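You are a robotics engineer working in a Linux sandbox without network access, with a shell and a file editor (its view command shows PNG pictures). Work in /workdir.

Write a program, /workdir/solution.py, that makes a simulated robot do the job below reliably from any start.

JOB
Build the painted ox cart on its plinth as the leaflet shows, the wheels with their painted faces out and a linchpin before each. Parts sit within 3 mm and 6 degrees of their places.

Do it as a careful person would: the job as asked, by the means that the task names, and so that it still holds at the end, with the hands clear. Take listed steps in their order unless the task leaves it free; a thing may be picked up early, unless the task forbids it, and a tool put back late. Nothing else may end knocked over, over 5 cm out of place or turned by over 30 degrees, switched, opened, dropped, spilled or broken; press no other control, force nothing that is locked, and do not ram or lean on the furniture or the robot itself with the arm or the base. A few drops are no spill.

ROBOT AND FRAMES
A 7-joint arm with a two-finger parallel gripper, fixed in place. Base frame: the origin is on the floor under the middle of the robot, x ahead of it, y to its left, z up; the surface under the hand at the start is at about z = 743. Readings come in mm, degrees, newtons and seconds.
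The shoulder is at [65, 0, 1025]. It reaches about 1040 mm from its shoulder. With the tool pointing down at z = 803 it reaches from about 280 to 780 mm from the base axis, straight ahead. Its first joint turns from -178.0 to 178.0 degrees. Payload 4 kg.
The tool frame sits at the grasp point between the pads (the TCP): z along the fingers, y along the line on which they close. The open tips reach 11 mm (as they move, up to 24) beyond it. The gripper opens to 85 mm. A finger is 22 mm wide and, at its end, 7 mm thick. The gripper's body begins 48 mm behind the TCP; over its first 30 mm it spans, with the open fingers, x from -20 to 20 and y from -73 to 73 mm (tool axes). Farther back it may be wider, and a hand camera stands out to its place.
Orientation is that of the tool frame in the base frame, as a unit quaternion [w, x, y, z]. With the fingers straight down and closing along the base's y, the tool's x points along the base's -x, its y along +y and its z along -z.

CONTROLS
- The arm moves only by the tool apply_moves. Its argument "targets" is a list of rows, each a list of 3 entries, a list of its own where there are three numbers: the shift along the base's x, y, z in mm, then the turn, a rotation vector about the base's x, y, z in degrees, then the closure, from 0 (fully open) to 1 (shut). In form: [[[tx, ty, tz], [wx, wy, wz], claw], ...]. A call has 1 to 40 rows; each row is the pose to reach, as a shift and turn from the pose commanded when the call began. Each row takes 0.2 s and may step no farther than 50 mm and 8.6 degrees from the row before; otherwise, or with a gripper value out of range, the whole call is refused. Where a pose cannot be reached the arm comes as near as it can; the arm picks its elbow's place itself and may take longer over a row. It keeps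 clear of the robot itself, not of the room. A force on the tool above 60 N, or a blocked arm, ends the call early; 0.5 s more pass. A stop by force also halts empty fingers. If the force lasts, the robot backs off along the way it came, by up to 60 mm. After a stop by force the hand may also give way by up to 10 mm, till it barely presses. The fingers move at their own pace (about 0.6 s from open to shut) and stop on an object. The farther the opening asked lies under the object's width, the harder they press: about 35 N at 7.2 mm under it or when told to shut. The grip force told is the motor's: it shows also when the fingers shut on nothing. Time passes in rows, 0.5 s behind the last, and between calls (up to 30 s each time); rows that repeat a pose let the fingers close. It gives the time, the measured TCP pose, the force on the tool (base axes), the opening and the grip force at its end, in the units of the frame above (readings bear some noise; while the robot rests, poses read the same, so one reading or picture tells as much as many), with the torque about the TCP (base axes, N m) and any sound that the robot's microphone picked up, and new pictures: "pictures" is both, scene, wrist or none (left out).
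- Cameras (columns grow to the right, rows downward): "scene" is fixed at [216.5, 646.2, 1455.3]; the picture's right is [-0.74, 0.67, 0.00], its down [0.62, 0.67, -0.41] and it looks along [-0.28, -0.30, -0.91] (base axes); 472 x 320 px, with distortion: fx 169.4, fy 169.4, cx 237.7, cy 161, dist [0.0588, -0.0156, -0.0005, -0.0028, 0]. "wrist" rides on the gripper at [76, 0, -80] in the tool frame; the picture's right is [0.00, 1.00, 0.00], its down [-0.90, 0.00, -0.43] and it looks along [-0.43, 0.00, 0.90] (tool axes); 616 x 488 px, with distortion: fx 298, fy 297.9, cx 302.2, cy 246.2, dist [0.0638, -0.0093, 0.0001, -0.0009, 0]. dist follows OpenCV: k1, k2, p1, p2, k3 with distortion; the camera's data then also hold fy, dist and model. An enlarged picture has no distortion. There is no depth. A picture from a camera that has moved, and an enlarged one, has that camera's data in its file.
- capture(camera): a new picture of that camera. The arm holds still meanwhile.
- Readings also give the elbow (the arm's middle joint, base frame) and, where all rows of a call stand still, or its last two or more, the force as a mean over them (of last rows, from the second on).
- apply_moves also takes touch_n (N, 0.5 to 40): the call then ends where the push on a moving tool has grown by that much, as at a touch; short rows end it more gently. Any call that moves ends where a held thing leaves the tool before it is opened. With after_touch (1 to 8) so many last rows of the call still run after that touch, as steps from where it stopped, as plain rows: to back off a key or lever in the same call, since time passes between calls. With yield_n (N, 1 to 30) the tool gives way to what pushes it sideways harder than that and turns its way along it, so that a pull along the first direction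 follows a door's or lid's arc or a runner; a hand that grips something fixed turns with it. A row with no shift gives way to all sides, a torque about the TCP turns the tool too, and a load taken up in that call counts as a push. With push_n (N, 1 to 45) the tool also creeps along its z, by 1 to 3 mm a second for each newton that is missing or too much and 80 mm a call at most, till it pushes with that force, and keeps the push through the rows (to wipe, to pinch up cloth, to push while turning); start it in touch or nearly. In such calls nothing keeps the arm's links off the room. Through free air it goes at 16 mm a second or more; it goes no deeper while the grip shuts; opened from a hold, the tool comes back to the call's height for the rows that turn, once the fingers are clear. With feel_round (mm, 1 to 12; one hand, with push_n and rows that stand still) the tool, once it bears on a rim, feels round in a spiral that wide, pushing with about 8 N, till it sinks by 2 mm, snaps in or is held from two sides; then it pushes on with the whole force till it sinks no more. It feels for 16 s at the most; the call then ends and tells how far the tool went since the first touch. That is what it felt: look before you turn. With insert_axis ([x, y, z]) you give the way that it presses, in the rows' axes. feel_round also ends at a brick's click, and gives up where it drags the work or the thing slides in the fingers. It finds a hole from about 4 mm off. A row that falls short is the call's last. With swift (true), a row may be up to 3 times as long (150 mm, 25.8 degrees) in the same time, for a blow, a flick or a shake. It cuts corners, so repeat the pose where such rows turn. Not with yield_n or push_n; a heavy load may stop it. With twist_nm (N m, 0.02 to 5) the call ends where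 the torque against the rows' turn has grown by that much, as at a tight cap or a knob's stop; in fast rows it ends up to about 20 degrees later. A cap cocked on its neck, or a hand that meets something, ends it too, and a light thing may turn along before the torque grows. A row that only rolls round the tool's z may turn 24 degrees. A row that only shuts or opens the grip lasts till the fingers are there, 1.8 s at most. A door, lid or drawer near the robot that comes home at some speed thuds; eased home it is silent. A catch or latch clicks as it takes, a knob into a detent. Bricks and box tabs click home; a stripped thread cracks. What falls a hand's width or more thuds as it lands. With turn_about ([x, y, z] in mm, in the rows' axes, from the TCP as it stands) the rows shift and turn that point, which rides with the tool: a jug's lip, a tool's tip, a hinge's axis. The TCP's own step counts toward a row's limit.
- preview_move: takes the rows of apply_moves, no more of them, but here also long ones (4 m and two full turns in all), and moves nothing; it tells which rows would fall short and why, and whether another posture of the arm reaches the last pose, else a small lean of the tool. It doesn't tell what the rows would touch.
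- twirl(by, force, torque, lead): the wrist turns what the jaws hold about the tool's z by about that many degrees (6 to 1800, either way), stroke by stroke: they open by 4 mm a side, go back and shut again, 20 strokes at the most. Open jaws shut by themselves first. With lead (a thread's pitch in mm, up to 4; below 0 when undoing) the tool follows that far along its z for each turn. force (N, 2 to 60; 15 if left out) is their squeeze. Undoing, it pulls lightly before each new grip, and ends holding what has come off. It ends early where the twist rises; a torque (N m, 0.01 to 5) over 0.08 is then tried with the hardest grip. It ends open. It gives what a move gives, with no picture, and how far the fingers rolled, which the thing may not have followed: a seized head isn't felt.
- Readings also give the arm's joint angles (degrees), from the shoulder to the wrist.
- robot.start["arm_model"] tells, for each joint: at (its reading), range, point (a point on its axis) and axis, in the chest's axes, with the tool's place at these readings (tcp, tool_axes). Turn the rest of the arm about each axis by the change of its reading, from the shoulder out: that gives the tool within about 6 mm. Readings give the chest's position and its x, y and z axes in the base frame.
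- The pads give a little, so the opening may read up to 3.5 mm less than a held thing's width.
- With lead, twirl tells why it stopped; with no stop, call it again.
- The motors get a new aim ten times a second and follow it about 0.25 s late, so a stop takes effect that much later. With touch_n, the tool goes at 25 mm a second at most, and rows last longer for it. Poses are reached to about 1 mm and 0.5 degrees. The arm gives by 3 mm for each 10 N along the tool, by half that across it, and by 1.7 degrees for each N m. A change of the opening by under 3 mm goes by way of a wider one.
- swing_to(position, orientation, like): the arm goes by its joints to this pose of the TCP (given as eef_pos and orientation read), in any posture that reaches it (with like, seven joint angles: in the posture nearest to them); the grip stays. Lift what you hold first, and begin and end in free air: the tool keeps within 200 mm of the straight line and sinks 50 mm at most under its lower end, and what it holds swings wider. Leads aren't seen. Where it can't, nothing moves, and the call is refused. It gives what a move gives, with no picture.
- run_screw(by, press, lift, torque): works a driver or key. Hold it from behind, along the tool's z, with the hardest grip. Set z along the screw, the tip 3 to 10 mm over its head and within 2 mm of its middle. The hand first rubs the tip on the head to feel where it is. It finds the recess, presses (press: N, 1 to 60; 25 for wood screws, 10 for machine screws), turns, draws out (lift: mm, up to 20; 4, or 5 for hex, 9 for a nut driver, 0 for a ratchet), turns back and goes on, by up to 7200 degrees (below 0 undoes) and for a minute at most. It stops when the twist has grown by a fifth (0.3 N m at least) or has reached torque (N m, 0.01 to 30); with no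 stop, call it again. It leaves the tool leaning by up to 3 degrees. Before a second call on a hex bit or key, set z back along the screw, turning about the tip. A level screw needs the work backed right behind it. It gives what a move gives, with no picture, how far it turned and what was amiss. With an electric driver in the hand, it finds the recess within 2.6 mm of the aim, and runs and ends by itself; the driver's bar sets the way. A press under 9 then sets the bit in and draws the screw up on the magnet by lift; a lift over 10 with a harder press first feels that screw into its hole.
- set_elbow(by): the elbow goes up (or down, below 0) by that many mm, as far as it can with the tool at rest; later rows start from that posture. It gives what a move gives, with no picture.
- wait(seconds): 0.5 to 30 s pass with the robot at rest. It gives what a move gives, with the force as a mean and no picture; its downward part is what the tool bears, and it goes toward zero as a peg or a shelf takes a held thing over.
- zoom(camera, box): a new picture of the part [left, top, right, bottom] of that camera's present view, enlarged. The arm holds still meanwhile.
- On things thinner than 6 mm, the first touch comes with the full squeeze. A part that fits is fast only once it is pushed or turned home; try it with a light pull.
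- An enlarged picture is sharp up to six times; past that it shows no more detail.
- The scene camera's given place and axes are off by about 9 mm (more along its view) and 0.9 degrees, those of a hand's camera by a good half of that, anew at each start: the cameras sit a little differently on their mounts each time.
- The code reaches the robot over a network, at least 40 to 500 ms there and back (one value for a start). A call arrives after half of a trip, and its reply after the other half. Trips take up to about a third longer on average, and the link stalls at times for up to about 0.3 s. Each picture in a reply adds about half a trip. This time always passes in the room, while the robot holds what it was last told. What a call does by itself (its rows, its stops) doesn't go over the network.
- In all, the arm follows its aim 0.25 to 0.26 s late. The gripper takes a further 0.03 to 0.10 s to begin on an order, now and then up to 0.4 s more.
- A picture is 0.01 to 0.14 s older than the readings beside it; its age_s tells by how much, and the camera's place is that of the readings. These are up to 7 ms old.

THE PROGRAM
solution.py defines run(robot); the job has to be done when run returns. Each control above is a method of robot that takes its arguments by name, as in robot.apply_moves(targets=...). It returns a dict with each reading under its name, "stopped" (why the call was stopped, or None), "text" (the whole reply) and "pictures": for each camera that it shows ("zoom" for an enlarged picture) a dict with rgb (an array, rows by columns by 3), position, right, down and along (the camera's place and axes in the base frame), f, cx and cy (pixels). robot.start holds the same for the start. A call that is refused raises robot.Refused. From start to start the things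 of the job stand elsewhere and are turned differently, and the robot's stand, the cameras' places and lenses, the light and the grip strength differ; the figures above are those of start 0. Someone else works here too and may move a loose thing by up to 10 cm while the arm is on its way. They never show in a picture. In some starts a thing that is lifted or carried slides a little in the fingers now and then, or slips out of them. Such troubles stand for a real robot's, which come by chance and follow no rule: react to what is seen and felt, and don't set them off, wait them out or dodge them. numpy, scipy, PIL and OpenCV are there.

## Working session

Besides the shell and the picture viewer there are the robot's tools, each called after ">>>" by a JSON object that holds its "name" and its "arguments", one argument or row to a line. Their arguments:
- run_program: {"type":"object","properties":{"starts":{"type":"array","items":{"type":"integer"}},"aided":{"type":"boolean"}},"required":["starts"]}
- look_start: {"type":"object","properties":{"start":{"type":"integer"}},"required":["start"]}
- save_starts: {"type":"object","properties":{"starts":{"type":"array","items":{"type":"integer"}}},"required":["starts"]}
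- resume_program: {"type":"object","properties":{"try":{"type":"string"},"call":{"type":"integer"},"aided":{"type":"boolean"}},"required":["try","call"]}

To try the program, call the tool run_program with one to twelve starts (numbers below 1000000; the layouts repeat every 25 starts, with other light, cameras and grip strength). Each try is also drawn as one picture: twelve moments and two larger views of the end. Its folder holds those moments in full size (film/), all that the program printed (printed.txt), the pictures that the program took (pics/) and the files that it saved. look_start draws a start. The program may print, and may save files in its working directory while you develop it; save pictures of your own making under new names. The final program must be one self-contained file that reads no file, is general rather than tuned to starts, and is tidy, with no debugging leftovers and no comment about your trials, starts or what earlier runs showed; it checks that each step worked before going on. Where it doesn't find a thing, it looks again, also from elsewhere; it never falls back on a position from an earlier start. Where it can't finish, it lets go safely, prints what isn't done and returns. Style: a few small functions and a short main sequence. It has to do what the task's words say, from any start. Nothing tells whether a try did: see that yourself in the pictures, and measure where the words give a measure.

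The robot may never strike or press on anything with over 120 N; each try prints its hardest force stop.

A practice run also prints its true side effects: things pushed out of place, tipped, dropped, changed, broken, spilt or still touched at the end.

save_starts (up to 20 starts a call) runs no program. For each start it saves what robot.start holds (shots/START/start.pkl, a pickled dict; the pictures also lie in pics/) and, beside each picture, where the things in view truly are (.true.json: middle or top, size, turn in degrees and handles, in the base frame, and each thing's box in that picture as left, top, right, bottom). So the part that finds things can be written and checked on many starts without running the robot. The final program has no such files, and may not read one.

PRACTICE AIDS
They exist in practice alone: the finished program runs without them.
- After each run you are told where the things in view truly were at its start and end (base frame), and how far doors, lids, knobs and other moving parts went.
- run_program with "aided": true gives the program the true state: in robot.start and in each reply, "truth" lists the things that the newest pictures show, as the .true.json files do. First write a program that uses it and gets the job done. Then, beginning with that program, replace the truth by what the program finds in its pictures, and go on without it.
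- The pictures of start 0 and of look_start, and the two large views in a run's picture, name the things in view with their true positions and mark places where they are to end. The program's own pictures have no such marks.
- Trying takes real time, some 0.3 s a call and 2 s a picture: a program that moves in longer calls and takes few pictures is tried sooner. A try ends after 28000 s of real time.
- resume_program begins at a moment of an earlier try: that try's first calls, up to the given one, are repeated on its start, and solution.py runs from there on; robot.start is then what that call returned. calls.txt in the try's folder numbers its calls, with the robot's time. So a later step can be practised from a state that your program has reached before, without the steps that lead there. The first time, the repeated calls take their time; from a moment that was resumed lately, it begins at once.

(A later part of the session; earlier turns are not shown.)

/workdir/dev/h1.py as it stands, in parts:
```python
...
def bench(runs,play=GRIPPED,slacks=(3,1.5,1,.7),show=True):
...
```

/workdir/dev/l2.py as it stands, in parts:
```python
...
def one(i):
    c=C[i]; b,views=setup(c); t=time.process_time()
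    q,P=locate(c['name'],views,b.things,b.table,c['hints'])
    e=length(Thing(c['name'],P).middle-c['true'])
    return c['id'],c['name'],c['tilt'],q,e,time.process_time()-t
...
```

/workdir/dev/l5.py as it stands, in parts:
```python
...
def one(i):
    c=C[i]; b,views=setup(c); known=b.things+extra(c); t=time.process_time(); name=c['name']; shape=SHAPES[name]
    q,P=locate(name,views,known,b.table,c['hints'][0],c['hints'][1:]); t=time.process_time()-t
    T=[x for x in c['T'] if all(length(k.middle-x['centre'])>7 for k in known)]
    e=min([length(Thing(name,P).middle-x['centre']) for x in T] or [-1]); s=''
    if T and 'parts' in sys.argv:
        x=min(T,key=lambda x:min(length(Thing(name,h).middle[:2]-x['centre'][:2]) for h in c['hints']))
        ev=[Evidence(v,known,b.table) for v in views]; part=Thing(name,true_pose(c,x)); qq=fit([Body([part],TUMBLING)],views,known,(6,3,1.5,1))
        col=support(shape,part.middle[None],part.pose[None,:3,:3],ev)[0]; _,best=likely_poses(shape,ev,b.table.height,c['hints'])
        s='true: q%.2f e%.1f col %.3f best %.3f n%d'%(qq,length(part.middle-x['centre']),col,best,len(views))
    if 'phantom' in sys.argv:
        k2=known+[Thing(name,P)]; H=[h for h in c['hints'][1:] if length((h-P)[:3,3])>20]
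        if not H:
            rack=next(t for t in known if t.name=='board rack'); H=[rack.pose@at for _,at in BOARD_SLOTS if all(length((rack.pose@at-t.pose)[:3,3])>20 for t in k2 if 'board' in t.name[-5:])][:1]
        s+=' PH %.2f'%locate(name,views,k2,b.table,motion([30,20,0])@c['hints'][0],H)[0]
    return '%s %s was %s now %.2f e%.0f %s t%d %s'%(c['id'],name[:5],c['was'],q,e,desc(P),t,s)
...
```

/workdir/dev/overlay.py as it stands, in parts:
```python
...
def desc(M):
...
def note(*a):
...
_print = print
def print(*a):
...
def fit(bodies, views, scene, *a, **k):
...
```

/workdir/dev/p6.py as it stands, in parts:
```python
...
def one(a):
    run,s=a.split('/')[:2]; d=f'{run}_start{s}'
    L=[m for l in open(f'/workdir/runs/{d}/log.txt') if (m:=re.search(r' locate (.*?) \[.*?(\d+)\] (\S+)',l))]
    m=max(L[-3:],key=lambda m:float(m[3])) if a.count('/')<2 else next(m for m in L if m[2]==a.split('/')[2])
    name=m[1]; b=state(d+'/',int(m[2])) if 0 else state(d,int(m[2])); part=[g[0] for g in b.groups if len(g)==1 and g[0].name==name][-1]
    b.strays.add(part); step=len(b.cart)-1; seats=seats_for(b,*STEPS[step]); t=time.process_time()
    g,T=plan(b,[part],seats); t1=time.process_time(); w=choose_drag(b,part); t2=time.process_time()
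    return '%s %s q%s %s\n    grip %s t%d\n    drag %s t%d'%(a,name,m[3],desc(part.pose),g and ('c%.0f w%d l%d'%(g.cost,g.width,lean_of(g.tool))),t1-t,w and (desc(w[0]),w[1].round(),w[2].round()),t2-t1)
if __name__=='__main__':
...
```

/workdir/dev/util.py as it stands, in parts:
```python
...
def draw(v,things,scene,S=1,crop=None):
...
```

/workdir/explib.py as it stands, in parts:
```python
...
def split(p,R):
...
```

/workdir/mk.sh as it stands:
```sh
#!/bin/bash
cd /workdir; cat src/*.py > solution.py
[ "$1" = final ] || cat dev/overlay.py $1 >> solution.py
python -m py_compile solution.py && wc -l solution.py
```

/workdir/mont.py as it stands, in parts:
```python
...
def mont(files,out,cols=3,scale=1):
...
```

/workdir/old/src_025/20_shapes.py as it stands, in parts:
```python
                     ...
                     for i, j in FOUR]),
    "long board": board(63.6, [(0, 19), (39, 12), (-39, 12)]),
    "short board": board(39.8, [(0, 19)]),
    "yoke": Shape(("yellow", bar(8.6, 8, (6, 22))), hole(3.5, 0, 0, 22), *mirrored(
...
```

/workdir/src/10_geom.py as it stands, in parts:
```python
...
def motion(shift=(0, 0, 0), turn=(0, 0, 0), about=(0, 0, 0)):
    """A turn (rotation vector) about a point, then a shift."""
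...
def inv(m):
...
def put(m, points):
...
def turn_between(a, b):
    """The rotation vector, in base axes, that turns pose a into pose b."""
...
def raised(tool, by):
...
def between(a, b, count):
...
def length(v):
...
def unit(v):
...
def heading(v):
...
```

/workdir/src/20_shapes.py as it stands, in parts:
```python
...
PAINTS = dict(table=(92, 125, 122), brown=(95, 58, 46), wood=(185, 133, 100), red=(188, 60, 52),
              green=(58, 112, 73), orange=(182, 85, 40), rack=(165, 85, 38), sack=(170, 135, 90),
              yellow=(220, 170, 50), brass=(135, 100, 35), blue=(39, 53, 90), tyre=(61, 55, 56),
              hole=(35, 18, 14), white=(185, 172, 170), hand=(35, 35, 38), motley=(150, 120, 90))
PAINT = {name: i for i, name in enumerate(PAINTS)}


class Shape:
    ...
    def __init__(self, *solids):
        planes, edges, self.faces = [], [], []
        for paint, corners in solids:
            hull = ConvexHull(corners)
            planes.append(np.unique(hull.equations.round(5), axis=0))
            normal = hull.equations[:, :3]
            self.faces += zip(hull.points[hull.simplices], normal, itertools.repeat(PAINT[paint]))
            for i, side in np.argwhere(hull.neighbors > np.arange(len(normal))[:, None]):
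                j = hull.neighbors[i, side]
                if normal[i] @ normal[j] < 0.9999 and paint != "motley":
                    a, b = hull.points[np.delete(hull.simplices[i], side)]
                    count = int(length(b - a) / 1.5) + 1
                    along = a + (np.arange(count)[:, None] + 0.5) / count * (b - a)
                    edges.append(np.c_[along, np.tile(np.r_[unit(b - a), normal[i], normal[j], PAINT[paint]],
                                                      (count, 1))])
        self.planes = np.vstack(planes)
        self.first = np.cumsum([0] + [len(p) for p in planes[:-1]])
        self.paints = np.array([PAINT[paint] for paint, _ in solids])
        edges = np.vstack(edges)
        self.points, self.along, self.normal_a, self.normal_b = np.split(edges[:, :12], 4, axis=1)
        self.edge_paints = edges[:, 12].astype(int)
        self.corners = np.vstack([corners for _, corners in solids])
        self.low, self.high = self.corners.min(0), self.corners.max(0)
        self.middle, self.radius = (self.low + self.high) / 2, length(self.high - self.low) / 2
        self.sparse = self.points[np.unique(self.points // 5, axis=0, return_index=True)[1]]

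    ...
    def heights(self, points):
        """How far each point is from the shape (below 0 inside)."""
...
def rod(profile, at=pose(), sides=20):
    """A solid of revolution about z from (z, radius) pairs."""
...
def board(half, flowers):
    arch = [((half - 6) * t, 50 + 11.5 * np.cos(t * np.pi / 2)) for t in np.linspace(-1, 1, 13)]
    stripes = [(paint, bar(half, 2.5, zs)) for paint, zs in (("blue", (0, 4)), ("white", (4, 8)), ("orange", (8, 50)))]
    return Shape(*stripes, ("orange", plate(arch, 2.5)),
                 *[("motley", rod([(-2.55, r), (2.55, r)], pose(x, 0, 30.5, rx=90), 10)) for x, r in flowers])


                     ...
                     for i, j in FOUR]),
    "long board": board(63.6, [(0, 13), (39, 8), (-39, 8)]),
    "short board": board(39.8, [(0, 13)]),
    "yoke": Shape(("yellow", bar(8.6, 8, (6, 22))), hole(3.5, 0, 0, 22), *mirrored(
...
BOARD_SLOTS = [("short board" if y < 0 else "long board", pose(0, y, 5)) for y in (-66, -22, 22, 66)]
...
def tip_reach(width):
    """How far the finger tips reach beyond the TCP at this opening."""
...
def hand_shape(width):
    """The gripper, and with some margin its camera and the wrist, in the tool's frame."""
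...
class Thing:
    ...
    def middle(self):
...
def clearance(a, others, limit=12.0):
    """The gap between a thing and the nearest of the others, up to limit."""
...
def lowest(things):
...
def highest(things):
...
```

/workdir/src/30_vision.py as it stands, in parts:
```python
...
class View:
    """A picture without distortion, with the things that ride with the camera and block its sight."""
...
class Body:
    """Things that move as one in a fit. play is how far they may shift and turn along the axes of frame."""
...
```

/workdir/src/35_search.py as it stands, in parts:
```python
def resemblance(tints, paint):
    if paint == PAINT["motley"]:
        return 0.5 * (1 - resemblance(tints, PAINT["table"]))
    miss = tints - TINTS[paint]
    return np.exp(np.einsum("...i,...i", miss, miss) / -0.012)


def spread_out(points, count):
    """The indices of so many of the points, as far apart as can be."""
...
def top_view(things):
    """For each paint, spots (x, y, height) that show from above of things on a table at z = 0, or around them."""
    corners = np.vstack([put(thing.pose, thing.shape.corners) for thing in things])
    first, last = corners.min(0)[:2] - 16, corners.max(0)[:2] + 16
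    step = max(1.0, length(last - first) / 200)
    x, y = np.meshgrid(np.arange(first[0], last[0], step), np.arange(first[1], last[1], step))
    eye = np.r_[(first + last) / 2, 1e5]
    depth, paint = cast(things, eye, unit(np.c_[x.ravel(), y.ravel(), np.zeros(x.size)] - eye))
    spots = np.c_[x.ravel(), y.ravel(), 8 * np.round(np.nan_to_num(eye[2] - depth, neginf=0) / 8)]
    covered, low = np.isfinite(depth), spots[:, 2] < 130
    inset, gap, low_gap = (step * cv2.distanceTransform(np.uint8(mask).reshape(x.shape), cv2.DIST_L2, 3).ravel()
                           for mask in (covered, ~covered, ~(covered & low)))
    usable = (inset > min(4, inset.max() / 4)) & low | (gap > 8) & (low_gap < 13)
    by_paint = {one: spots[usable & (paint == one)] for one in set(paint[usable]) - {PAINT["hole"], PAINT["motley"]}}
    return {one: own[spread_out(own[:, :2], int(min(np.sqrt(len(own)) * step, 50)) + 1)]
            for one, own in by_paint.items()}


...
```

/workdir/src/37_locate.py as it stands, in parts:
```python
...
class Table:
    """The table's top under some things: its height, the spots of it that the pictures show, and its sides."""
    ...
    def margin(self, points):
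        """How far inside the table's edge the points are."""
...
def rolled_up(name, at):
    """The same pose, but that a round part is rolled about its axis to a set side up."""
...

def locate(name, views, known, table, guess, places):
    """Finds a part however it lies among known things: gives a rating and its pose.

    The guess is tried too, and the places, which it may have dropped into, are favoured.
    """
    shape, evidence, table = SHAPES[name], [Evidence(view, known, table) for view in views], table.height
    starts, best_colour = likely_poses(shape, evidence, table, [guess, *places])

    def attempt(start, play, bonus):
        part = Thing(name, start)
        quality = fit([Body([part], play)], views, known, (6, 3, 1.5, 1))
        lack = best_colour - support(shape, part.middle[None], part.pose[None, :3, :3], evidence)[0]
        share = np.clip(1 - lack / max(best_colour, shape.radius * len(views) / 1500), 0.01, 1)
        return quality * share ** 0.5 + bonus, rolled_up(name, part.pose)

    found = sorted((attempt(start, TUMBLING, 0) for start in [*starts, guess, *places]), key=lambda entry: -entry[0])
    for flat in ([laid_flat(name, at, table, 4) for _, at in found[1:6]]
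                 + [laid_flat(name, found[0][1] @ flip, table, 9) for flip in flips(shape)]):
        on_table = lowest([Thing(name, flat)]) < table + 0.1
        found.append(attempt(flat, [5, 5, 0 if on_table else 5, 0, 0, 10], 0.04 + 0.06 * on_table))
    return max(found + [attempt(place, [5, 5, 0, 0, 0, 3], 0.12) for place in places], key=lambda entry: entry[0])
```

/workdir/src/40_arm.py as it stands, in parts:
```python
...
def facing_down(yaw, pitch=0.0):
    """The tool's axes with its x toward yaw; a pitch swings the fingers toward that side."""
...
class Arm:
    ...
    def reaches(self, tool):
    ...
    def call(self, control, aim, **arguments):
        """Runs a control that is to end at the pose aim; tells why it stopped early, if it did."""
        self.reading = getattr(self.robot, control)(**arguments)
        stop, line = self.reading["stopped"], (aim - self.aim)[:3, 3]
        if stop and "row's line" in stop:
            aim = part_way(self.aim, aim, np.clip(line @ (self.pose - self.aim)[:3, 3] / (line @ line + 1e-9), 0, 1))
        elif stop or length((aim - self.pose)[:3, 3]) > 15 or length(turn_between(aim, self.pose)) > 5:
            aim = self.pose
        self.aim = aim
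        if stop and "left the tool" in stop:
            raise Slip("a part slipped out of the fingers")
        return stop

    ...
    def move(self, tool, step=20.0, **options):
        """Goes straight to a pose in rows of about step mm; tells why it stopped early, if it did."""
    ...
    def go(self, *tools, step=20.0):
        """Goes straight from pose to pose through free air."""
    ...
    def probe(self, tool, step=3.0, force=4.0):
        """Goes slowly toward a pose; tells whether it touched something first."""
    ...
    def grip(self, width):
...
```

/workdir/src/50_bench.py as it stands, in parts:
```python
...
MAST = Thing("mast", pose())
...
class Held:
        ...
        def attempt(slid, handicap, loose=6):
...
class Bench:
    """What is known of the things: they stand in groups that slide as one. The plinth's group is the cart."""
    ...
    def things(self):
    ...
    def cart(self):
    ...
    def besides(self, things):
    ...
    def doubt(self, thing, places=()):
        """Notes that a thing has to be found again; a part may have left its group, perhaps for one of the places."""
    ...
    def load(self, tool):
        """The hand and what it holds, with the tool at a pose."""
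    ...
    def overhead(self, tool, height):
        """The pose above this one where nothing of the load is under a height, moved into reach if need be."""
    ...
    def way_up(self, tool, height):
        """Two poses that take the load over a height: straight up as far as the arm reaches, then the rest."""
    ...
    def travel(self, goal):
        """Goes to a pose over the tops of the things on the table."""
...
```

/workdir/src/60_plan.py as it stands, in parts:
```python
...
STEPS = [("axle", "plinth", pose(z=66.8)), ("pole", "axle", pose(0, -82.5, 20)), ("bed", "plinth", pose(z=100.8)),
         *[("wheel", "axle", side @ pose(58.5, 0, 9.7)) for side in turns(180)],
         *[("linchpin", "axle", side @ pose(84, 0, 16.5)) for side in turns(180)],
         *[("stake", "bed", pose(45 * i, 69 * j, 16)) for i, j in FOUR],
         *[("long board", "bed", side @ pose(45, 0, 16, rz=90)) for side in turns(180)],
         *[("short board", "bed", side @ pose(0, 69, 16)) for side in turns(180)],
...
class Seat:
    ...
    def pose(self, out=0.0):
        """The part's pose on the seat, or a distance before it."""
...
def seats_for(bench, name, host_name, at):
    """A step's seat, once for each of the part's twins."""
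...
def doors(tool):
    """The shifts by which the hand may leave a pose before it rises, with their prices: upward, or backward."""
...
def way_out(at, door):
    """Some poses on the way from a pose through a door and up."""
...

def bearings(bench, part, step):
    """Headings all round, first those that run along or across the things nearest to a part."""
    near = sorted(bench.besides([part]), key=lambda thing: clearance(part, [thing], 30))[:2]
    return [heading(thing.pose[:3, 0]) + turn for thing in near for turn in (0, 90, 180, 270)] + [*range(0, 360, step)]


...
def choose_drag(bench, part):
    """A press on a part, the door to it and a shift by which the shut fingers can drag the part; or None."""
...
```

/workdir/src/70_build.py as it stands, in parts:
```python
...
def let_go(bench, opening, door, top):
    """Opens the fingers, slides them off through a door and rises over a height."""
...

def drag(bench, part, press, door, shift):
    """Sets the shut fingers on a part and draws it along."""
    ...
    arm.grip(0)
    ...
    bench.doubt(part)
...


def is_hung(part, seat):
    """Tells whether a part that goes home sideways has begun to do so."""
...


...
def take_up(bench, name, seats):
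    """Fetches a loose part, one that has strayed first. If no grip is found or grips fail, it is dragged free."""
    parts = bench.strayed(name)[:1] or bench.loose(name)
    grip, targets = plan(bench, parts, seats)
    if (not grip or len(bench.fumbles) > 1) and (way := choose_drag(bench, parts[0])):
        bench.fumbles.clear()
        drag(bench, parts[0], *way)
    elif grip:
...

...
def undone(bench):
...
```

```bash
cd /workdir; python - <<'E'
def sub(f,a,b):
    s=open(f).read(); assert s.count(a)==1,(f,a,s.count(a)); open(f,'w').write(s.replace(a,b))
sub('src/37_locate.py','''def locate(name,''','''def buried(part, things):
    """The share of a part that would be inside other things."""
    points, normals, _ = part.shape.skin
    inner = put(part.pose, points - 2 * normals + part.shape.middle)
    return np.any([thing.shape.heights(put(inv(thing.pose), inner)) < 1 for thing in things], axis=0).mean()


def locate(name,''')
sub('src/37_locate.py','''        return quality * share ** 0.5 + bonus, rolled_up(name, part.pose)
''','''        return quality * share ** 0.5 + bonus - 2 * max(buried(part, known) - 0.22, 0), rolled_up(name, part.pose)
''')
sub('src/37_locate.py','''    starts, best_colour =''','''    racks = [thing for thing in known if thing.name == "board rack" and "board" in name]
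    places = places + [rack.pose @ at for rack in racks for _, at in BOARD_SLOTS]
    starts, best_colour =''')
sub('src/37_locate.py','''The guess is tried too, and the places, which it may have dropped into, are favoured.''','''The guess is tried too. The places that it may have dropped into, and for a board the rack's slots, are favoured.''')
E
cd dev; OMP_NUM_THREADS=1 python l5.py phantom | cut -c1-120
```

```text
100/223-226 long  was 0.47 now 0.80 e2   408.7   406.6  860.8 |    0.0    0.0 -133.6 t10  PH 0.94
100/227-230 long  was 0.44 now 0.88 e2   407.2   404.7  860.8 |   -0.0    0.0   46.4 t10  PH 0.35
100/275-278 long  was 0.40 now 0.64 e3   149.5   752.5  748.9 |    1.1   -4.2  -32.0 t7  PH 0.42
100/279-282 long  was 0.35 now 0.82 e2   147.9   752.3  748.5 |    0.0    0.0  -32.0 t7  PH 0.22
100/325-328 short was 0.40 now 0.74 e1   326.4   385.8  860.4 |    0.0    0.0  -43.7 t10  PH 0.20
100/329-332 short was 0.33 now 0.68 e2   326.7   385.4  860.7 |   -0.0    0.0  -43.0 t9  PH 0.56
102/167-170 long  was 0.48 now 0.58 e2   598.8   282.0  749.1 |    0.0    0.0  -91.4 t7  PH 0.22
102/171-174 long  was 0.67 now 0.76 e2   599.0   281.9  749.1 |    0.0    0.0  -91.5 t8  PH 0.35
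105/299-302 short was 0.53 now 0.74 e2   295.5   610.3  749.0 |    0.0    0.0  -55.4 t7  PH 0.47
105/303-306 short was 0.51 now 0.69 e2   295.8   610.3  749.0 |    0.0    0.0  -55.4 t7  PH 0.44
106/202-205 long  was 0.40 now 0.39 e4   590.2   188.1  743.2 |   -2.5    0.4  -83.0 t5  PH 0.33
106/206-209 long  was 0.52 now 0.47 e4   589.8   187.4  743.4 |   -2.6   -0.5  -83.6 t7  PH 0.58
107/253-256 long  was 0.17 now 0.91 e-1   488.7   299.1  860.7 |   -0.0    0.0   47.9 t8  PH 0.65
107/253-261 long  was 0.10 now 0.89 e-1   488.9   299.2  860.9 |    0.0    0.0   47.9 t15  PH 0.62
107/292-295 short was 0.23 now 0.31 e-1   487.8   320.9  862.9 |  -25.7  -22.4 -123.1 t8  PH 0.29
107/292-300 short was 0.21 now 0.41 e-1   498.0   328.3  859.2 |   19.7    4.9   48.1 t16  PH 0.70
108/223-226 long  was 0.39 now 0.72 e4   370.1   667.2  764.0 |    0.0   -0.0  -33.2 t7  PH 0.64
108/223-231 long  was 0.31 now 0.85 e2   370.6   666.8  761.6 |   -0.0   -0.0  -33.2 t10  PH 0.49
108/232-235 long  was 0.40 now 0.75 e2   370.4   666.9  761.4 |   -0.0    0.0  -33.0 t7  PH 0.23
110/206-209 long  was 0.17 now 0.70 e3   295.1   676.4  748.9 |    0.0    0.0  -39.0 t6  PH 0.58
110/206-214 long  was 0.38 now 0.70 e2   293.8   678.1  748.9 |    0.0    0.0  -39.3 t13  PH 0.54
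110/215-218 long  was 0.24 now 0.74 e2   293.5   677.2  748.9 |    0.0    0.0  -38.8 t7  PH 0.38
111/128-131 long  was 0.55 now 0.50 e2   212.3   631.0  749.5 |   -5.6    0.2  -68.1 t8  PH 0.55
111/132-135 long  was 0.55 now 0.35 e2   212.4   630.8  745.1 |   -4.2   -0.8  -67.6 t8  PH 0.42
111/200-203 short was 0.18 now 0.38 e5   123.3   623.7  743.8 |   -0.0    0.0  -63.7 t7  PH 0.23
111/200-208 short was 0.47 now 0.43 e92   307.5   215.8  945.6 | -164.3   23.5 -125.1 t15  PH 0.35
101/149-152 short was 0.81 now 0.84 e2   533.3   391.3  860.3 |    0.0    0.0  135.4 t10  PH 0.35
101/153-156 short was 0.67 now 0.65 e1   532.8   391.7  860.1 |    0.0   -0.0  135.2 t10  PH 0.35
109/231-234 short was 0.70 now 0.74 e2   503.4   289.5  860.5 |    0.0    0.0  134.5 t11  PH 0.31
109/235-238 short was 0.64 now 0.68 e2   503.1   290.0  861.0 |    0.0   -0.0  -45.3 t7  PH 0.33
```

```bash
cd /workdir; sed -i 's/max(buried(part, known) - 0.22, 0)/max(buried(part, known) - 0.3, 0)/; s/attempt(place, \[5, 5, 0, 0, 0, 3\], 0.12)/attempt(place, [5, 5, 0, 3, 3, 3], 0.12)/' src/37_locate.py; cd dev; python - <<'E'
s=open('l5.py').read()
s=s.replace("s+=' PH %.2f'%locate(name,views,k2,b.table,motion([30,20,0])@c['hints'][0],H)[0]","qq,PP=locate(name,views,k2,b.table,motion([30,20,0])@c['hints'][0],H); s+=' PH %.2f %s bur %.2f'%(qq,desc(PP),buried(Thing(name,PP),k2)); ims=[draw(v,[Thing(name,PP)],k2) for v in views[:4]]; mont(ims,'../tmp/ph%d.png'%i,2)")
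open('l5.py','w').write(s)
E
OMP_NUM_THREADS=1 python l5.py phantom 100/223 106 107/253-256 108/223-226 111 | cut -c1-190
```

```text
100/223-226 long  was 0.47 now 0.80 e2   408.7   406.6  860.8 |    0.0    0.0 -133.6 t10  PH 0.99   122.7   716.9  748.5 |   -0.4   -0.2  -32.2 bur 0.25
106/202-205 long  was 0.40 now 0.55 e4   590.2   188.1  743.2 |   -2.5    0.4  -83.0 t7  PH 0.33   398.3   -71.4  843.2 |    1.2   13.7  -29.6 bur 0.06
106/206-209 long  was 0.52 now 0.63 e4   589.8   187.4  743.4 |   -2.6   -0.5  -83.6 t6  PH 0.58   515.9   -32.7  878.7 |  -90.0    0.0   41.9 bur 0.10
107/253-256 long  was 0.17 now 0.91 e-1   488.7   299.1  860.7 |   -0.0    0.0   47.9 t9  PH 0.70   317.6   573.2  748.7 |    0.5    0.0  -55.0 bur 0.25
108/223-226 long  was 0.39 now 0.77 e18   365.7   670.1  743.8 |   -0.0    0.0  -33.1 t5  PH 0.55   271.7   438.9  834.2 | -126.1   54.1  -95.6 bur 0.01
111/128-131 long  was 0.55 now 0.52 e2   212.3   631.0  749.5 |   -5.6    0.2  -68.1 t7  PH 0.55   179.5   290.3  817.2 | -160.1   19.0 -136.0 bur 0.06
111/132-135 long  was 0.55 now 0.51 e2   212.4   630.8  745.1 |   -4.2   -0.8  -67.6 t7  PH 0.42   136.2   376.3  804.5 |  -47.2   40.5   -6.7 bur 0.01
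111/200-203 short was 0.18 now 0.54 e5   123.3   623.7  743.8 |   -0.0    0.0  -63.7 t6  PH 0.30   217.1   634.9  743.8 |    0.0    0.0  -67.7 bur 0.31
111/200-208 short was 0.47 now 0.47 e92   303.5   194.9  917.4 | -125.1  -90.0    0.0 t9  PH 0.47   303.4   302.6  818.3 | -156.4    8.7  169.3 bur 0.00
multiprocessing/pool.py:48: UserWarning: Gimbal lock detected. Setting third angle to zero since it is not possible to uniquely determine all angles.
  return list(map(*args))
```

```bash
cd /workdir; python - <<'E'
def sub(f,a,b):
    s=open(f).read(); assert s.count(a)==1,(f,a,s.count(a)); open(f,'w').write(s.replace(a,b))
sub('src/37_locate.py','''        part = Thing(name, start)
        quality = fit([Body([part], play)], views, known, (6, 3, 1.5, 1))
''','''        part = Thing(name, start)
        body = Body([part], play)
        quality = fit([body], views, known, (6, 3, 1.5, 1)) * min(body.seen / shape.radius / 1.5, 1)
''')
sub('dev/l2.py',"b.table,c['hints'])","b.table,c['hints'][0],c['hints'][1:])")
E
cd dev; export OMP_NUM_THREADS=1; (nohup python l2.py > ../tmp/l2_new.txt 2>&1 &); grep -n "drag" ../runs/025_start*/log.txt | awk -F: '{print $1}' | uniq -c; python shows.py 025 103/167 106/235 110/264 104/175 105/189 105/145 2>&1 | tail -1
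```

```text
     26 ../runs/025_start100/log.txt
     28 ../runs/025_start103/log.txt
     16 ../runs/025_start104/log.txt
      5 ../runs/025_start105/log.txt
      9 ../runs/025_start106/log.txt
     13 ../runs/025_start107/log.txt
      7 ../runs/025_start108/log.txt
     17 ../runs/025_start110/log.txt
      1 ../runs/025_start111/log.txt
```

View /workdir/tmp/a.png

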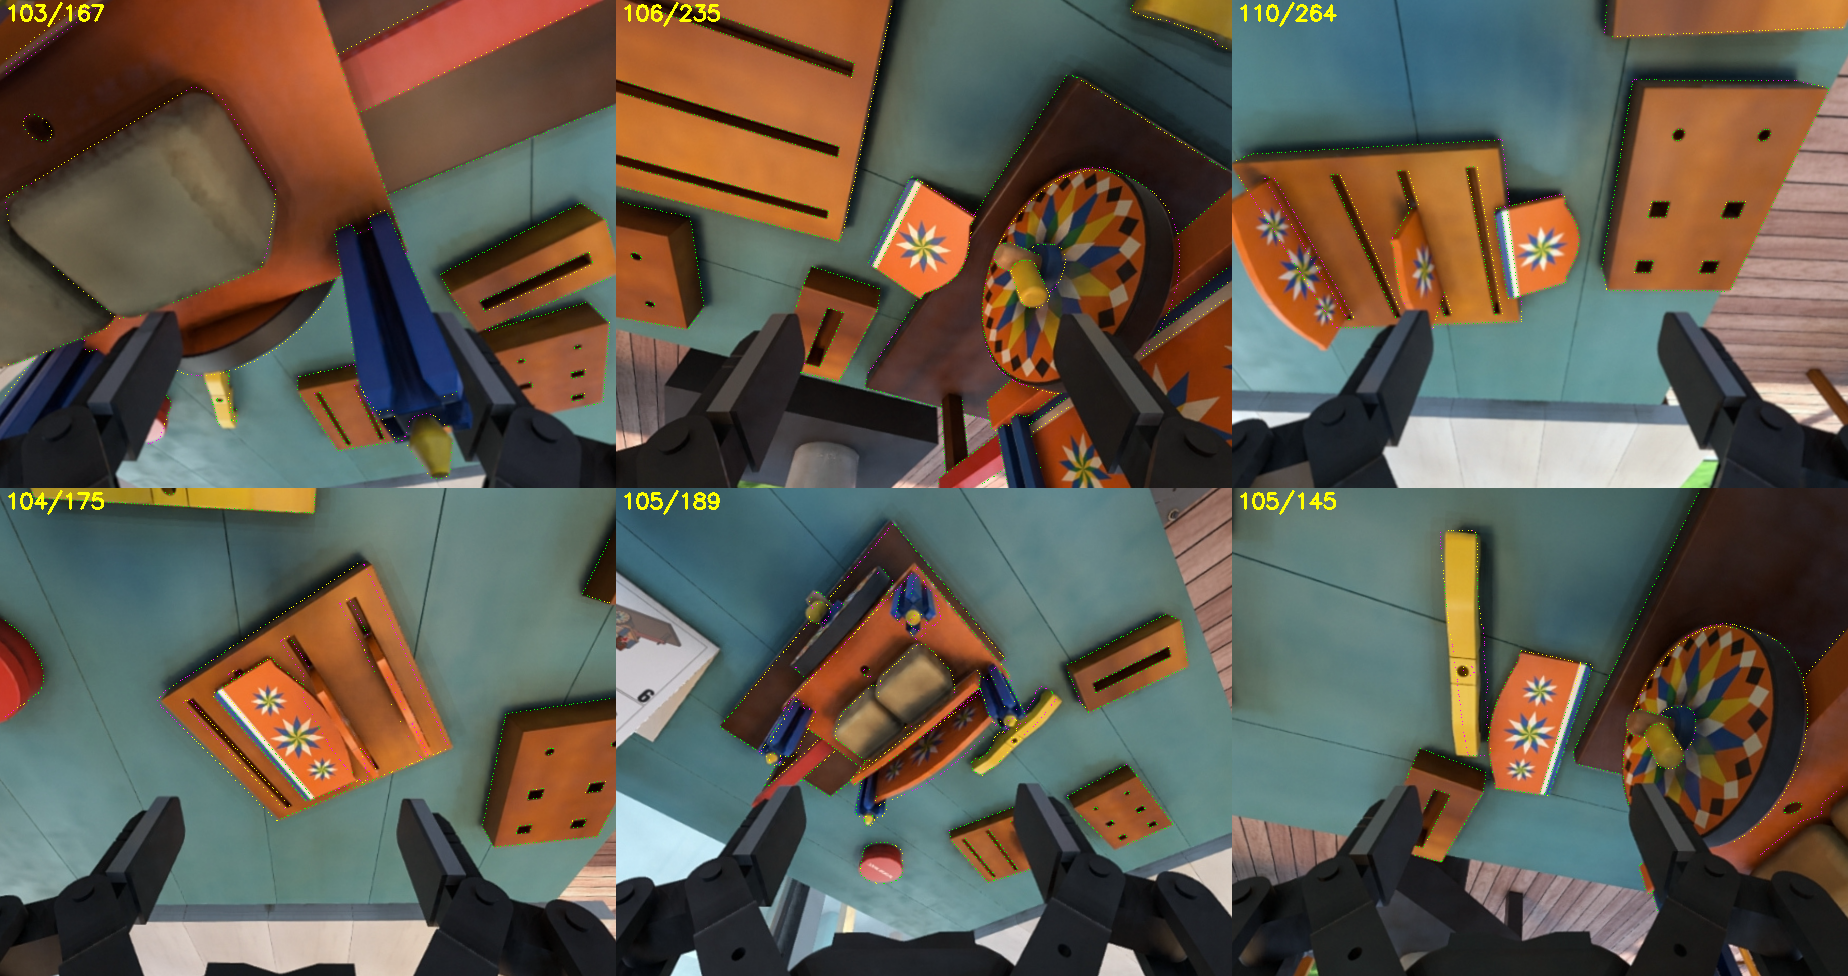

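```bash
cd /workdir; for a in "105 14[5-9]\|15[01]" "111 150\|158" "106 25[59]\|26[59]\|27[0-9]" "110 27[26]\|28[048]"; do s=${a%% *}; p=${a#* }; echo == $s; grep -n " drag \| locate .*board.*, \($p\)\]" runs/025_start$s/log.txt | grep -A1 "locate" | cut -c1-210; done; cat tmp/l2_new.txt
```

```text
== 105
967:1178.8 c567 locate long board [145, 146] 0.94 [440.2 325.6 746.5 | -90.0 0.0 52.2] Terr [-1.1  1.4  1.5] tilt 90 t3
968:1178.8 c567 drag long board [393.4 324.3 773.1 | -180.0 0.0 -117.2] [ 0. -0. 25.] [  -0. -109.    0.]
999:1258.8 c596 locate long board [147, 148, 149, 150] 1.06 [424.8 267.9 746.5 | -90.0 0.0 72.7] Terr [-0.5  1.   1.5] tilt 90 t6
1330:1757.9 c819 drag long board [546.6 324.4 931.7 | 180.0 0.0 136.6] [-0. -0. 25.] [10.12 -9.68  0.  ]
== 111
== 106
1666:2663.3 c1092 locate short board [267, 268, 269, 270] 0.95 [509.1 74.5 746.8 | -90.0 0.0 175.5] Terr [ 0.7 -1.1  1.8] tilt 90 t10
1677:2691.6 c1100 locate short board [271, 272] 0.91 [508.9 74.6 746.8 | -90.0 -0.0 175.3] Terr [ 0.4 -1.1  1.8] tilt 90 t6
1678:2691.6 c1100 drag short board [508.0 57.7 773.3 | 180.0 0.0 88.6] [-0.  0. 25.] [128.11  15.16   0.  ]
1707:2774.4 c1127 locate short board [273, 274, 275, 276] 0.93 [597.1 84.6 746.8 | -90.0 0.0 175.9] Terr [ 0.9 -2.1  1.8] tilt 90 t9
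1718:2801.7 c1135 locate short board [277, 278] 0.96 [597.0 85.0 746.8 | 90.0 0.0 -4.2] Terr [ 0.7 -1.6  1.8] tilt 90 t5
1719:2801.7 c1135 drag short board [597.3 59.5 773.3 | 180.0 0.0 6.7] [-0.  0. 25.] [100.46  26.92   0.  ]
== 110
```

```bash
cd /workdir; python - <<'E'
s=open('src/60_plan.py').read()
a=s.index('\n\n\n\ndef bearings(')
s=s[:a]+'''

# ---------------------------------------------------------------- shifting a part that cannot be gripped

def bearings(bench, part, step):
    """Headings all round, first those that run along or across the things nearest to a part."""
    near = sorted(bench.besides([part]), key=lambda thing: clearance(part, [thing], 30))[:2]
    return [heading(thing.pose[:3, 0]) + turn for thing in near for turn in (0, 90, 180, 270)] + [*range(0, 360, step)]


def shifts_for(bench, part):
    """Shifts that a part is free to make, first those that give it the most room; ties are broken by chance.

    A part that is high up only gets a nudge, which may tip it, so its upper half alone counts.
    """
    others, high_up = [MAST, *bench.besides([part])], lowest([part]) > bench.table.height + 30
    own, *walls = (put(thing.pose, thing.shape.sparse) for thing in [part, *others])
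    own, walls = (points[points[:, 2] > (part.middle[2] - 3) * high_up, :2] for points in (own, np.vstack(walls)))
    walls, least, found = cKDTree(walls), np.clip(clearance(part, others), -3, 1) - 1.5, []
    for yaw in bearings(bench, part, 15):
        chance, way, shift = bench.rng.random(), put(pose(rz=yaw), [1, 0, 0]), None
        for size in [14] if high_up else range(6, 160, 6):
            if not high_up and clearance(Thing(part.name, motion(size * way) @ part.pose), others, 1) < least:
                break
            if high_up or size in (18, 42, 72, 108, 156):
                room = np.sqrt(np.minimum(walls.query(own + size * way[:2])[0], 45)).mean()
                to_edge = bench.table.margin(own + size * way[:2]).min()
                found.append((room - size / 250 - max(30 - to_edge, 0) / 15 + 0.2 * chance, size * way))
    return [shift for _, shift in sorted(found, key=lambda entry: -entry[0])]


def finger_tips(at, yaw, pitch):
    """The tool's pose that has the lowest edge of the shut fingers at a pose."""
    return at @ facing_down(yaw, pitch) @ pose(11 * np.sign(pitch), 0, -tip_reach(0))


def presses_on(part, yaws):
    """Poses of the shut fingers on the level top of a part, first the upright ones near its middle."""
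    points, normals, _ = part.shape.skin
    top = put(part.pose, points[normals @ part.pose[2, :3] > 0.97] + part.shape.middle)
    spots = top[[length((top - part.middle)[:, :2]).argmin(), *spread_out(top, 14)]] if len(top) else []
    presses = [(length((spot - part.middle)[:2]) / 4 + abs(pitch) / 3, finger_tips(motion(spot), yaw, pitch))
               for spot in spots for yaw in yaws for pitch in (0, 30, -30, 55, -55)]
    return [press for _, press in sorted(presses, key=lambda entry: entry[0])]


def pushes_on(part, shift, rng):
    """Poses of the shut fingers just behind a part that is to be shifted, first upright ones in line with its middle."""
    frame, pushes = pose(*part.middle[:2], lowest([part]), rz=heading(shift)), []
    x, y, z = put(inv(frame) @ part.pose, part.shape.points).T
    stances = [*itertools.product((90, 270), (0, 20, -20, 40, -40)), (0, 0), (180, 0), (0, -25), (180, 25)]
    for aside, height in itertools.product(range(-56, 57, 8), (1.5, 8, 14, 20, 35, 50)):
        if (met := (np.abs(y - aside) < 5) & (z > height + 2.5)).any():
            cost = abs(aside) / 8 + 2 * rng.random()
            pushes += [(cost + abs(pitch) / 10 + back / 5, frame @ motion([x[met].min() - back, aside, height]), yaw, pitch)
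                       for back in (12, 18) for yaw, pitch in stances]
    return (finger_tips(*push[1:]) for push in sorted(pushes, key=lambda entry: entry[0]))


def choose_stroke(bench, part):
    """How the shut fingers can shift a part: where they begin, the door to there, the shift, and if they press on it."""
    others = [MAST, *bench.besides([part])]

    def has_room(tools, things=others):
        return all(bench.arm.reaches(tool) and clearance(Thing("hand", tool, hand_shape(0)), things, 2) > 0.8
                   for tool in tools)

    def ways_in(starts, count):
        things = [part, *others]
        found = ((start, door) for start in starts if has_room([start], things)
                 for _, door in doors(start)[:2] if has_room(way_out(start, door)[:4], things))
        return itertools.islice(found, count)

    presses = list(ways_in((raised(press, 1.5) for press in presses_on(part, bearings(bench, part, 30))), 100))
    for shift in shifts_for(bench, part)[:30]:
        for pressing, ways in ((False, ways_in(pushes_on(part, shift, bench.rng), 40)), (True, presses)):
            for start, door in ways:
                end = motion(shift) @ start
                if has_room(between(end, start, int(length(shift) / 12) + 2) + way_out(end, door)[:3]):
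                    return start, door, shift, pressing
    return None


'''
open('src/60_plan.py','w').write(s)
s=open('src/70_build.py').read()
a=s.index('def drag('); b=s.index('def is_hung')
s=s[:a]+'''def stroke(bench, part, start, door, shift, pressing):
    """Shifts a part with the shut fingers: they push it from behind, or press on it and draw it along."""
    arm, before = bench.arm, motion(door) @ start
    note("stroke", part.name, start, door, shift, pressing)
    arm.grip(0)
    bench.travel(bench.overhead(before, bench.ceiling))
    arm.go(bench.way_up(before, bench.ceiling)[0], raised(before, max(highest([part]) - lowest(bench.load(before)), 0)))
    touched = arm.probe(before, force=2) or arm.probe(raised(start, -7 * pressing), 1.5, 2)
    if not pressing:
        arm.go(raised(arm.aim, touched * 1.5))
        arm.probe(motion(shift) @ arm.aim, 5, 6)
    elif touched:
        arm.move(motion(shift) @ arm.aim, 3, push_n=3, insert_axis=[0, 0, -1])
        arm.aim = arm.pose
    part.pose = motion((arm.pose - start)[:3, 3] * [1, 1, 0]) @ part.pose
    bench.doubt(part)
    arm.move(motion([0, 0, 2] - 3 * unit(shift)) @ arm.aim)
    let_go(bench, 0, door, highest([part]))


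'''+s[b:]
s=s.replace('choose_drag(bench','choose_stroke(bench').replace('        drag(bench, parts[0], *way)','        stroke(bench, parts[0], *way)').replace('it is dragged free','it is shifted first')
open('src/70_build.py','w').write(s)
s=open('dev/p6.py').read()
s=s.replace('choose_drag','choose_stroke').replace("w[2].round())","w[2].round(),w[3])")
open('dev/p6.py','w').write(s)
E
cat tmp/l2_new.txt; grep -n "feel_for_hole" -A3 src/40_arm.py; cd dev; export OMP_NUM_THREADS=1; time python p6.py 025/103/167 025/106/235 025/110/264 025/104/175 025/105/189 025/105/146 024/14 024/21 2>&1 | tail -30
```

```text
92:    def feel_for_hole(self, way):
93-        """Pushes lightly one way and feels round until what is held sinks in."""
94-        self.follow([self.aim] * 2, push_n=2.5, feel_round=3, insert_axis=way.tolist())
95-
multiprocessing/pool.py:48: UserWarning: Gimbal lock detected. Setting third angle to zero since it is not possible to uniquely determine all angles.
  return list(map(*args))
Traceback (most recent call last):
  File "/workdir/dev/p6.py", line 13, in <module>
    with Pool(2) as p: print('\n'.join(p.map(one,sys.argv[1:],1)))
                             ~~~~~~~~~^^^^^^^^^^^^^^^^^^^^^^^^^^^
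TypeError: sequence item 0: expected str instance, NoneType found
real	0m38.391s
user	0m32.492s
sys	0m0.237s
```

```bash
cd /workdir; python - <<'E'
def sub(f,a,b):
    s=open(f).read(); assert s.count(a)==1,(f,a,s.count(a)); open(f,'w').write(s.replace(a,b))
sub('src/70_build.py','''        arm.aim = arm.pose
''','')
sub('src/40_arm.py','''        if stop and "row's line" in stop:''','''        strayed = length((aim - self.pose)[:3, 3]) > 15 or length(turn_between(aim, self.pose)) > 5
        if stop and "row's line" in stop:''')
sub('src/40_arm.py','''elif stop or length((aim - self.pose)[:3, 3]) > 15 or length(turn_between(aim, self.pose)) > 5:''','''elif stop or strayed or "push_n" in arguments:''')
E
tail -4 dev/p6.py; cat tmp/l2_new.txt; ps aux | grep l2.py | wc -l
```

```text
    g,T=plan(b,[part],seats); t1=time.process_time(); w=choose_stroke(b,part); t2=time.process_time()
    return '%s %s q%s %s\n    grip %s t%d\n    drag %s t%d'%(a,name,m[3],desc(part.pose),g and ('c%.0f w%d l%d'%(g.cost,g.width,lean_of(g.tool))),t1-t,w and (desc(w[0]),w[1].round(),w[2].round(),w[3]),t2-t1)
if __name__=='__main__':
    with Pool(2) as p: print('\n'.join(p.map(one,sys.argv[1:],1)))
4
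```

```bash
cd /workdir/dev; cat p6.py | cut -c1-200; export OMP_NUM_THREADS=1; python -c "
import p6
print(p6.one('025/106/235'))" 2>&1 | tail
```

```text
from pd import *
import re
from multiprocessing import Pool
def one(a):
    run,s=a.split('/')[:2]; d=f'{run}_start{s}'
    L=[m for l in open(f'/workdir/runs/{d}/log.txt') if (m:=re.search(r' locate (.*?) \[.*?(\d+)\] (\S+)',l))]
    m=max(L[-3:],key=lambda m:float(m[3])) if a.count('/')<2 else next(m for m in L if m[2]==a.split('/')[2])
    name=m[1]; b=state(d+'/',int(m[2])) if 0 else state(d,int(m[2])); part=[g[0] for g in b.groups if len(g)==1 and g[0].name==name][-1]
    b.strays.add(part); step=len(b.cart)-1; seats=seats_for(b,*STEPS[step]); t=time.process_time()
    g,T=plan(b,[part],seats); t1=time.process_time(); w=choose_stroke(b,part); t2=time.process_time()
    return '%s %s q%s %s\n    grip %s t%d\n    drag %s t%d'%(a,name,m[3],desc(part.pose),g and ('c%.0f w%d l%d'%(g.cost,g.width,lean_of(g.tool))),t1-t,w and (desc(w[0]),w[1].round(),w[2].round(),w[3])
if __name__=='__main__':
    with Pool(2) as p: print('\n'.join(p.map(one,sys.argv[1:],1)))
Traceback (most recent call last):
  File "<string>", line 3, in <module>
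    print(p6.one('025/106/235'))
          ~~~~~~^^^^^^^^^^^^^^^
  File "/workdir/dev/p6.py", line 7, in one
    m=max(L[-3:],key=lambda m:float(m[3])) if a.count('/')<2 else next(m for m in L if m[2]==a.split('/')[2])
                                                                  ~~~~^^^^^^^^^^^^^^^^^^^^^^^^^^^^^^^^^^^^^^^
StopIteration
```

```bash
cd /workdir/dev; python - <<'E'
s=open('p6.py').read()
s=s.replace(r"""r' locate (.*?) \[.*?(\d+)\] (\S+)'""",r"""r' locate (.*?) \[.*?(\d+)\] (\S+)'""").replace("next(m for m in L if m[2]==a.split('/')[2])","next(m for m in L if int(m[2])>=int(a.split('/')[2]))")
open('p6.py','w').write(s)
E
export OMP_NUM_THREADS=1; time python p6.py 025/103/167 025/106/235 025/110/264 025/104/175 025/105/189 025/105/146 024/14 024/21 2>&1 | grep -v "Gimbal\|return list"; cat ../tmp/l2_new.txt
```

```text
025/103/167 long board q0.96   440.4   534.8  745.2 |   60.6    0.3   48.0
    grip None t9
    drag ('  445.9   447.8  788.2 | -180.0   40.0 -150.0', array([-17., -10.,  23.]), array([-36.,  62.,   0.]), False) t4
025/106/235 short board q0.88   469.7    62.3  745.4 |  -68.0    0.1  178.6
    grip None t14
    drag ('  416.6    17.6  789.4 |  180.0   20.0  105.0', array([-0., -0., 25.]), array([151.,  40.,   0.]), False) t0
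025/110/264 short board q0.81   199.6   568.4  766.9 |  110.3    0.1  -38.3
    grip None t8
    drag ('  241.8   537.9  787.2 |  180.0    0.0  165.0', array([-0., -0., 25.]), array([-151.,   40.,    0.]), False) t0
025/104/175 long board q0.83   280.1   728.7  764.6 |   90.0    0.0  -14.6
    grip None t8
    drag ('  291.0   706.3  794.9 |  180.0  -30.0   75.6', array([ -4., -15.,  26.]), array([-40., 151.,   0.]), True) t8
025/105/189 long board q0.71   534.0   328.7  861.3 |  -17.8   -0.0 -132.7
    grip c18 w5 l5 t8
    drag ('  516.1   304.8  936.8 |  180.0  -20.0   45.0', array([-0.,  0., 25.]), array([ 10., -10.,   0.]), False) t2
025/105/146 long board q0.94   440.2   325.6  746.5 |  -90.0    0.0   52.2
    grip None t3
    drag ('  404.2   323.9  774.6 |  180.0    0.0  126.4', array([-0., -0., 25.]), array([  -0., -108.,    0.]), True) t3
024/14 stake q0.96   282.1   315.1  752.5 | -137.0  -90.0    0.0
    grip None t2
    drag ('  270.2   310.1  783.9 |  180.0   20.0  135.0', array([-7.,  7., 28.]), array([76., 76.,  0.]), False) t3
024/21 linchpin q1.02   363.8   619.9  749.9 |  177.7   90.0    0.0
    grip None t6
    drag ('  361.8   620.3  781.3 |  180.0   -0.0  -47.6', array([ 0.,  0., 25.]), array([ 28., -31.,   0.]), True) t2
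real	1m37.313s
user	1m31.234s
sys	0m0.660s
```

```bash
cd /workdir; cat > dev/resume.py <<'E'


# ======== resume (development only) ========
import glob
def _view(r, b):
    p = dict(r['pic']); p['rgb'] = cv2.imdecode(p['rgb'], 1)
    return View(p, b.lens, [Thing('hand', r['tool'], hand_shape(round(r['width'])))])
def restore(robot, run, n):
    """the bench as it was at picture n of a run; resume at the call of that picture"""
    R = pickle.load(open(f'/workdir/runs/{run}/rec.pkl', 'rb')); r = R[n - 1]
    b = Bench(robot); b.groups = [[Thing(*t) for t in g] for g in r['groups']]; b.lens.mount = r['mount']; b.lens.gains = r['gains']
    b.arm.closure = 0.0 if r['width'] > 80 else float(1 - r['width'] / 85); _S['calls'] = r['call']
    f = next(x for x in R if len(x['groups']) > 8 and x['n'] > 10)
    b.table = Table([_view(x, b) for x in R[:9]], [Thing(*g[0]) for g in f['groups'] if g[0][0] not in ('tin', 'leaflet')])
    for part in b.cart[1:]:
        steps = [s for s in range(16) if STEPS[s][0] == part.name]
        b.mounted[part] = min(steps, key=lambda s: length((seats_for(b, *STEPS[s])[0].pose() - part.pose)[:3, 3]))
    for name in r['doubted']:
        part = [g[0] for g in b.groups if g[0].name == name][-1]; b.doubt(part)
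    first = min(s for s in range(16) if STEPS[s][0] in (r['doubted'] or [STEPS[undone(b)[0]][0]])) if r['doubted'] else 0
    for s in undone(b):
        if s < first: b.mounted[Thing(STEPS[s][0], pose(z=-1000))] = s
    return b
def _resumed(robot):
    b = restore(robot, RUN, PIC); step0 = len(b.mounted); n = 0
    while len(b.mounted) < step0 + MORE and _S['calls'] < _S.setdefault('c0', _S['calls']) + CAP and undone(b) and n < 30:
        attempt(b, advance); n += 1
    _print('mounted', len(b.mounted) - step0, 'calls', _S['calls'] - _S['c0'])
    FINISH(b)
FINISH = lambda b: None
_run = _resumed
E
cat > dev/rs.sh <<'E'
#!/bin/bash
# rs.sh RUN PIC MORE CAP
cd /workdir; (cat dev/resume.py; echo "RUN, PIC, MORE, CAP = '$1', $2, $3, $4") > tmp/rs.py; ./mk.sh tmp/rs.py
python -c "
import pickle; r=pickle.load(open('/workdir/runs/$1/rec.pkl','rb'))[$2-1]; print('call',r['call'],r['doubted'],r['held'],r['width'])"
E
chmod +x dev/rs.sh; dev/rs.sh 025_start103 163 1 450; head -3 runs/025_start103/calls.txt; sed -n '640,660p' runs/025_start103/calls.txt | cut -c1-100; sleep 100; cat tmp/l2_new.txt
```

```text
2115 solution.py
call 649 ['long board'] None 84.9
1 4.9 s swing_to
2 5.2 s capture
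3 7.6 s swing_to
640 1441.9 s apply_moves
641 1446.8 s swing_to
642 1448.4 s apply_moves
643 1449.3 s apply_moves
644 1451.1 s apply_moves
645 1456.8 s swing_to
646 1458.1 s apply_moves
647 1459.1 s apply_moves
648 1459.3 s capture
649 1460.5 s apply_moves
650 1461.7 s apply_moves
651 1465.5 s swing_to
652 1466.5 s apply_moves
653 1466.7 s capture
654 1468.1 s apply_moves
655 1472.6 s swing_to
656 1473.7 s apply_moves
657 1474.0 s capture
658 1475.1 s apply_moves
659 1478.9 s swing_to
660 1480.1 s apply_moves
100/223 long  t0 q0.13 e437; 100/275 long  t0 q0.68 e449; 100/325 short t0 q0.18 e247; 102/236 short t90 q0.29 e83; 102/247 short t90 q0.25 e35; 103/267 short t0 q0.67 e266; 103/357 short t0 q0.91 e381; 104/171 long  t90 q0.49 e52; 104/327 short t7 q0.65 e133; 106/202 long  t0 q0.55 e4; 106/221 short t0 q0.32 e17; 108/223 long  t0 q0.26 e333; 108/433 short t0 q0.56 e363; 111/128 long  t7 q0.52 e2; 111/200 short t1 q0.54 e4;
ok 69/81 mean q 0.88 time 7.0
```

```bash
cd /workdir; grep -n "motley" src/*; python - <<'E'
def sub(f,a,b):
    s=open(f).read(); assert s.count(a)==1,(f,a,s.count(a)); open(f,'w').write(s.replace(a,b))
sub('src/20_shapes.py','board(63.6, [(0, 13), (39, 8), (-39, 8)])','board(63.6, [(0, 19), (39, 12), (-39, 12)])')
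sub('src/20_shapes.py','board(39.8, [(0, 13)])','board(39.8, [(0, 19)])')
sub('src/20_shapes.py','''hand=(35, 35, 38), motley=(150, 120, 90))
PAINT = {name: i for i, name in enumerate(PAINTS)}
''','''hand=(35, 35, 38), motley=(150, 120, 90),
              flower=(150, 120, 90))
PAINT = {name: i for i, name in enumerate(PAINTS)}
PATTERNS = {PAINT["motley"], PAINT["flower"]}
''')
sub('src/20_shapes.py','and paint != "motley":','and PAINT[paint] not in PATTERNS:')
sub('src/20_shapes.py','''*[("motley", rod([(-2.55''','''*[("flower", rod([(-2.55''')
sub('src/30_vision.py','''    if paint == PAINT["motley"]:
        return 0.5 * (1 - resemblance(tints, PAINT["table"]))
''','''    if paint == PAINT["motley"]:
        return 0.5 * (1 - resemblance(tints, PAINT["table"]))
    if paint == PAINT["flower"]:
        return np.maximum(resemblance(tints, PAINT["motley"]), resemblance(tints, PAINT["orange"]))
''') if 'def resemblance' in open('src/30_vision.py').read() else sub('src/35_search.py','''    if paint == PAINT["motley"]:
        return 0.5 * (1 - resemblance(tints, PAINT["table"]))
''','''    if paint == PAINT["motley"]:
        return 0.5 * (1 - resemblance(tints, PAINT["table"]))
    if paint == PAINT["flower"]:
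        return np.maximum(resemblance(tints, PAINT["motley"]), resemblance(tints, PAINT["orange"]))
''')
sub('src/35_search.py','''set(paint[usable]) - {PAINT["hole"], PAINT["motley"]}}''','''set(paint[usable]) - PATTERNS - {PAINT["hole"]}}''')
E
cd dev; export OMP_NUM_THREADS=1; (nohup sh -c 'python l2.py board > ../tmp/l2_new.txt; python l5.py phantom > ../tmp/l5_new.txt' >/dev/null 2>&1 &); ./rs.sh 025_start103 163 1 450
```

```text
src/20_shapes.py:6:              hole=(35, 18, 14), white=(185, 172, 170), hand=(35, 35, 38), motley=(150, 120, 90))
src/20_shapes.py:22:                if normal[i] @ normal[j] < 0.9999 and paint != "motley":
src/20_shapes.py:109:                 *[("motley", rod([(-2.55, r), (2.55, r)], pose(x, 0, 30.5, rx=90), 10)) for x, r in flowers])
src/20_shapes.py:131:                   ("motley", rod([(12, 50), (12.1, 50)], pose(ry=90))),
src/35_search.py:2:    if paint == PAINT["motley"]:
src/35_search.py:30:    by_paint = {one: spots[usable & (paint == one)] for one in set(paint[usable]) - {PAINT["hole"], PAINT["motley"]}}
2119 solution.py
call 649 ['long board'] None 84.9
```

>>> {"name": "resume_program", "arguments": {
  "try": "025_start103",
  "call": 648,
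  "aided": true
}}

```text
start 103: the program ran to its end; ended at 2564 s after 463 calls; force stops 0; side effects: none; picture: runs/026_start103/film.png
truly, at the start (base frame, mm): cart plinth middle [495.0, 404.0, 805.0], turned -42.0 degrees; cart axle middle [699.0, 311.0, 760.0], turned -110.0 degrees; cart pole middle [569.0, 295.0, 750.0], turned -45.0 degrees; cart bed middle [768.0, 99.0, 768.0], turned 155.0 degrees; cart wheel middle [280.0, 477.0, 804.0], turned 151.0 degrees; cart wheel middle [575.0, 156.0, 804.0], turned 136.0 degrees; linchpin middle [25.0, 559.0, 749.0], turned -9.0 degrees; linchpin middle [397.0, 540.0, 749.0], turned -157.0 degrees; grooved stake middle [113.0, 580.0, 796.0], turned -40.0 degrees; grooved stake middle [144.0, 616.0, 796.0], turned -40.0 degrees; grooved stake middle [150.0, 549.0, 796.0], turned -40.0 degrees; grooved stake middle [181.0, 585.0, 796.0], turned -40.0 degrees; long cart board middle [290.0, 710.0, 778.0], turned -47.0 degrees; short cart board middle [225.0, 650.0, 778.0], turned -47.0 degrees; long cart board middle [322.0, 740.0, 778.0], turned -47.0 degrees; short cart board middle [257.0, 680.0, 778.0], turned -47.0 degrees
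truly, at the end (base frame, mm): cart plinth middle [495.0, 405.0, 805.0], turned -42.0 degrees; cart pole middle [491.0, 401.0, 837.0], turned -42.0 degrees; cart bed middle [546.0, 463.0, 869.0], turned 139.0 degrees; cart wheel middle [495.0, 507.0, 819.0], turned 47.0 degrees; linchpin middle [369.0, 474.0, 749.0], turned -5.0 degrees; linchpin middle [483.0, 517.0, 827.0], turned 41.0 degrees; grooved stake middle [467.0, 440.0, 887.0], turned -41.0 degrees; grooved stake middle [557.0, 544.0, 887.0], turned 49.0 degrees; grooved stake middle [622.0, 589.0, 772.0], turned -137.0 degrees; long cart board middle [525.0, 476.0, 890.0], turned -131.0 degrees; short cart board middle [225.0, 650.0, 778.0], turned -47.0 degrees; long cart board middle [649.0, 718.0, 747.0], turned -151.0 degrees; short cart board middle [257.0, 680.0, 778.0], turned -47.0 degrees; ox yoke middle [463.0, 736.0, 755.0], turned -67.0 degrees; wood wax tin lid middle [544.0, 813.0, 770.0], turned -45.0 degrees; wood wax tin middle [544.0, 813.0, 758.0], turned -45.0 degrees
mounted 0 calls 463
```

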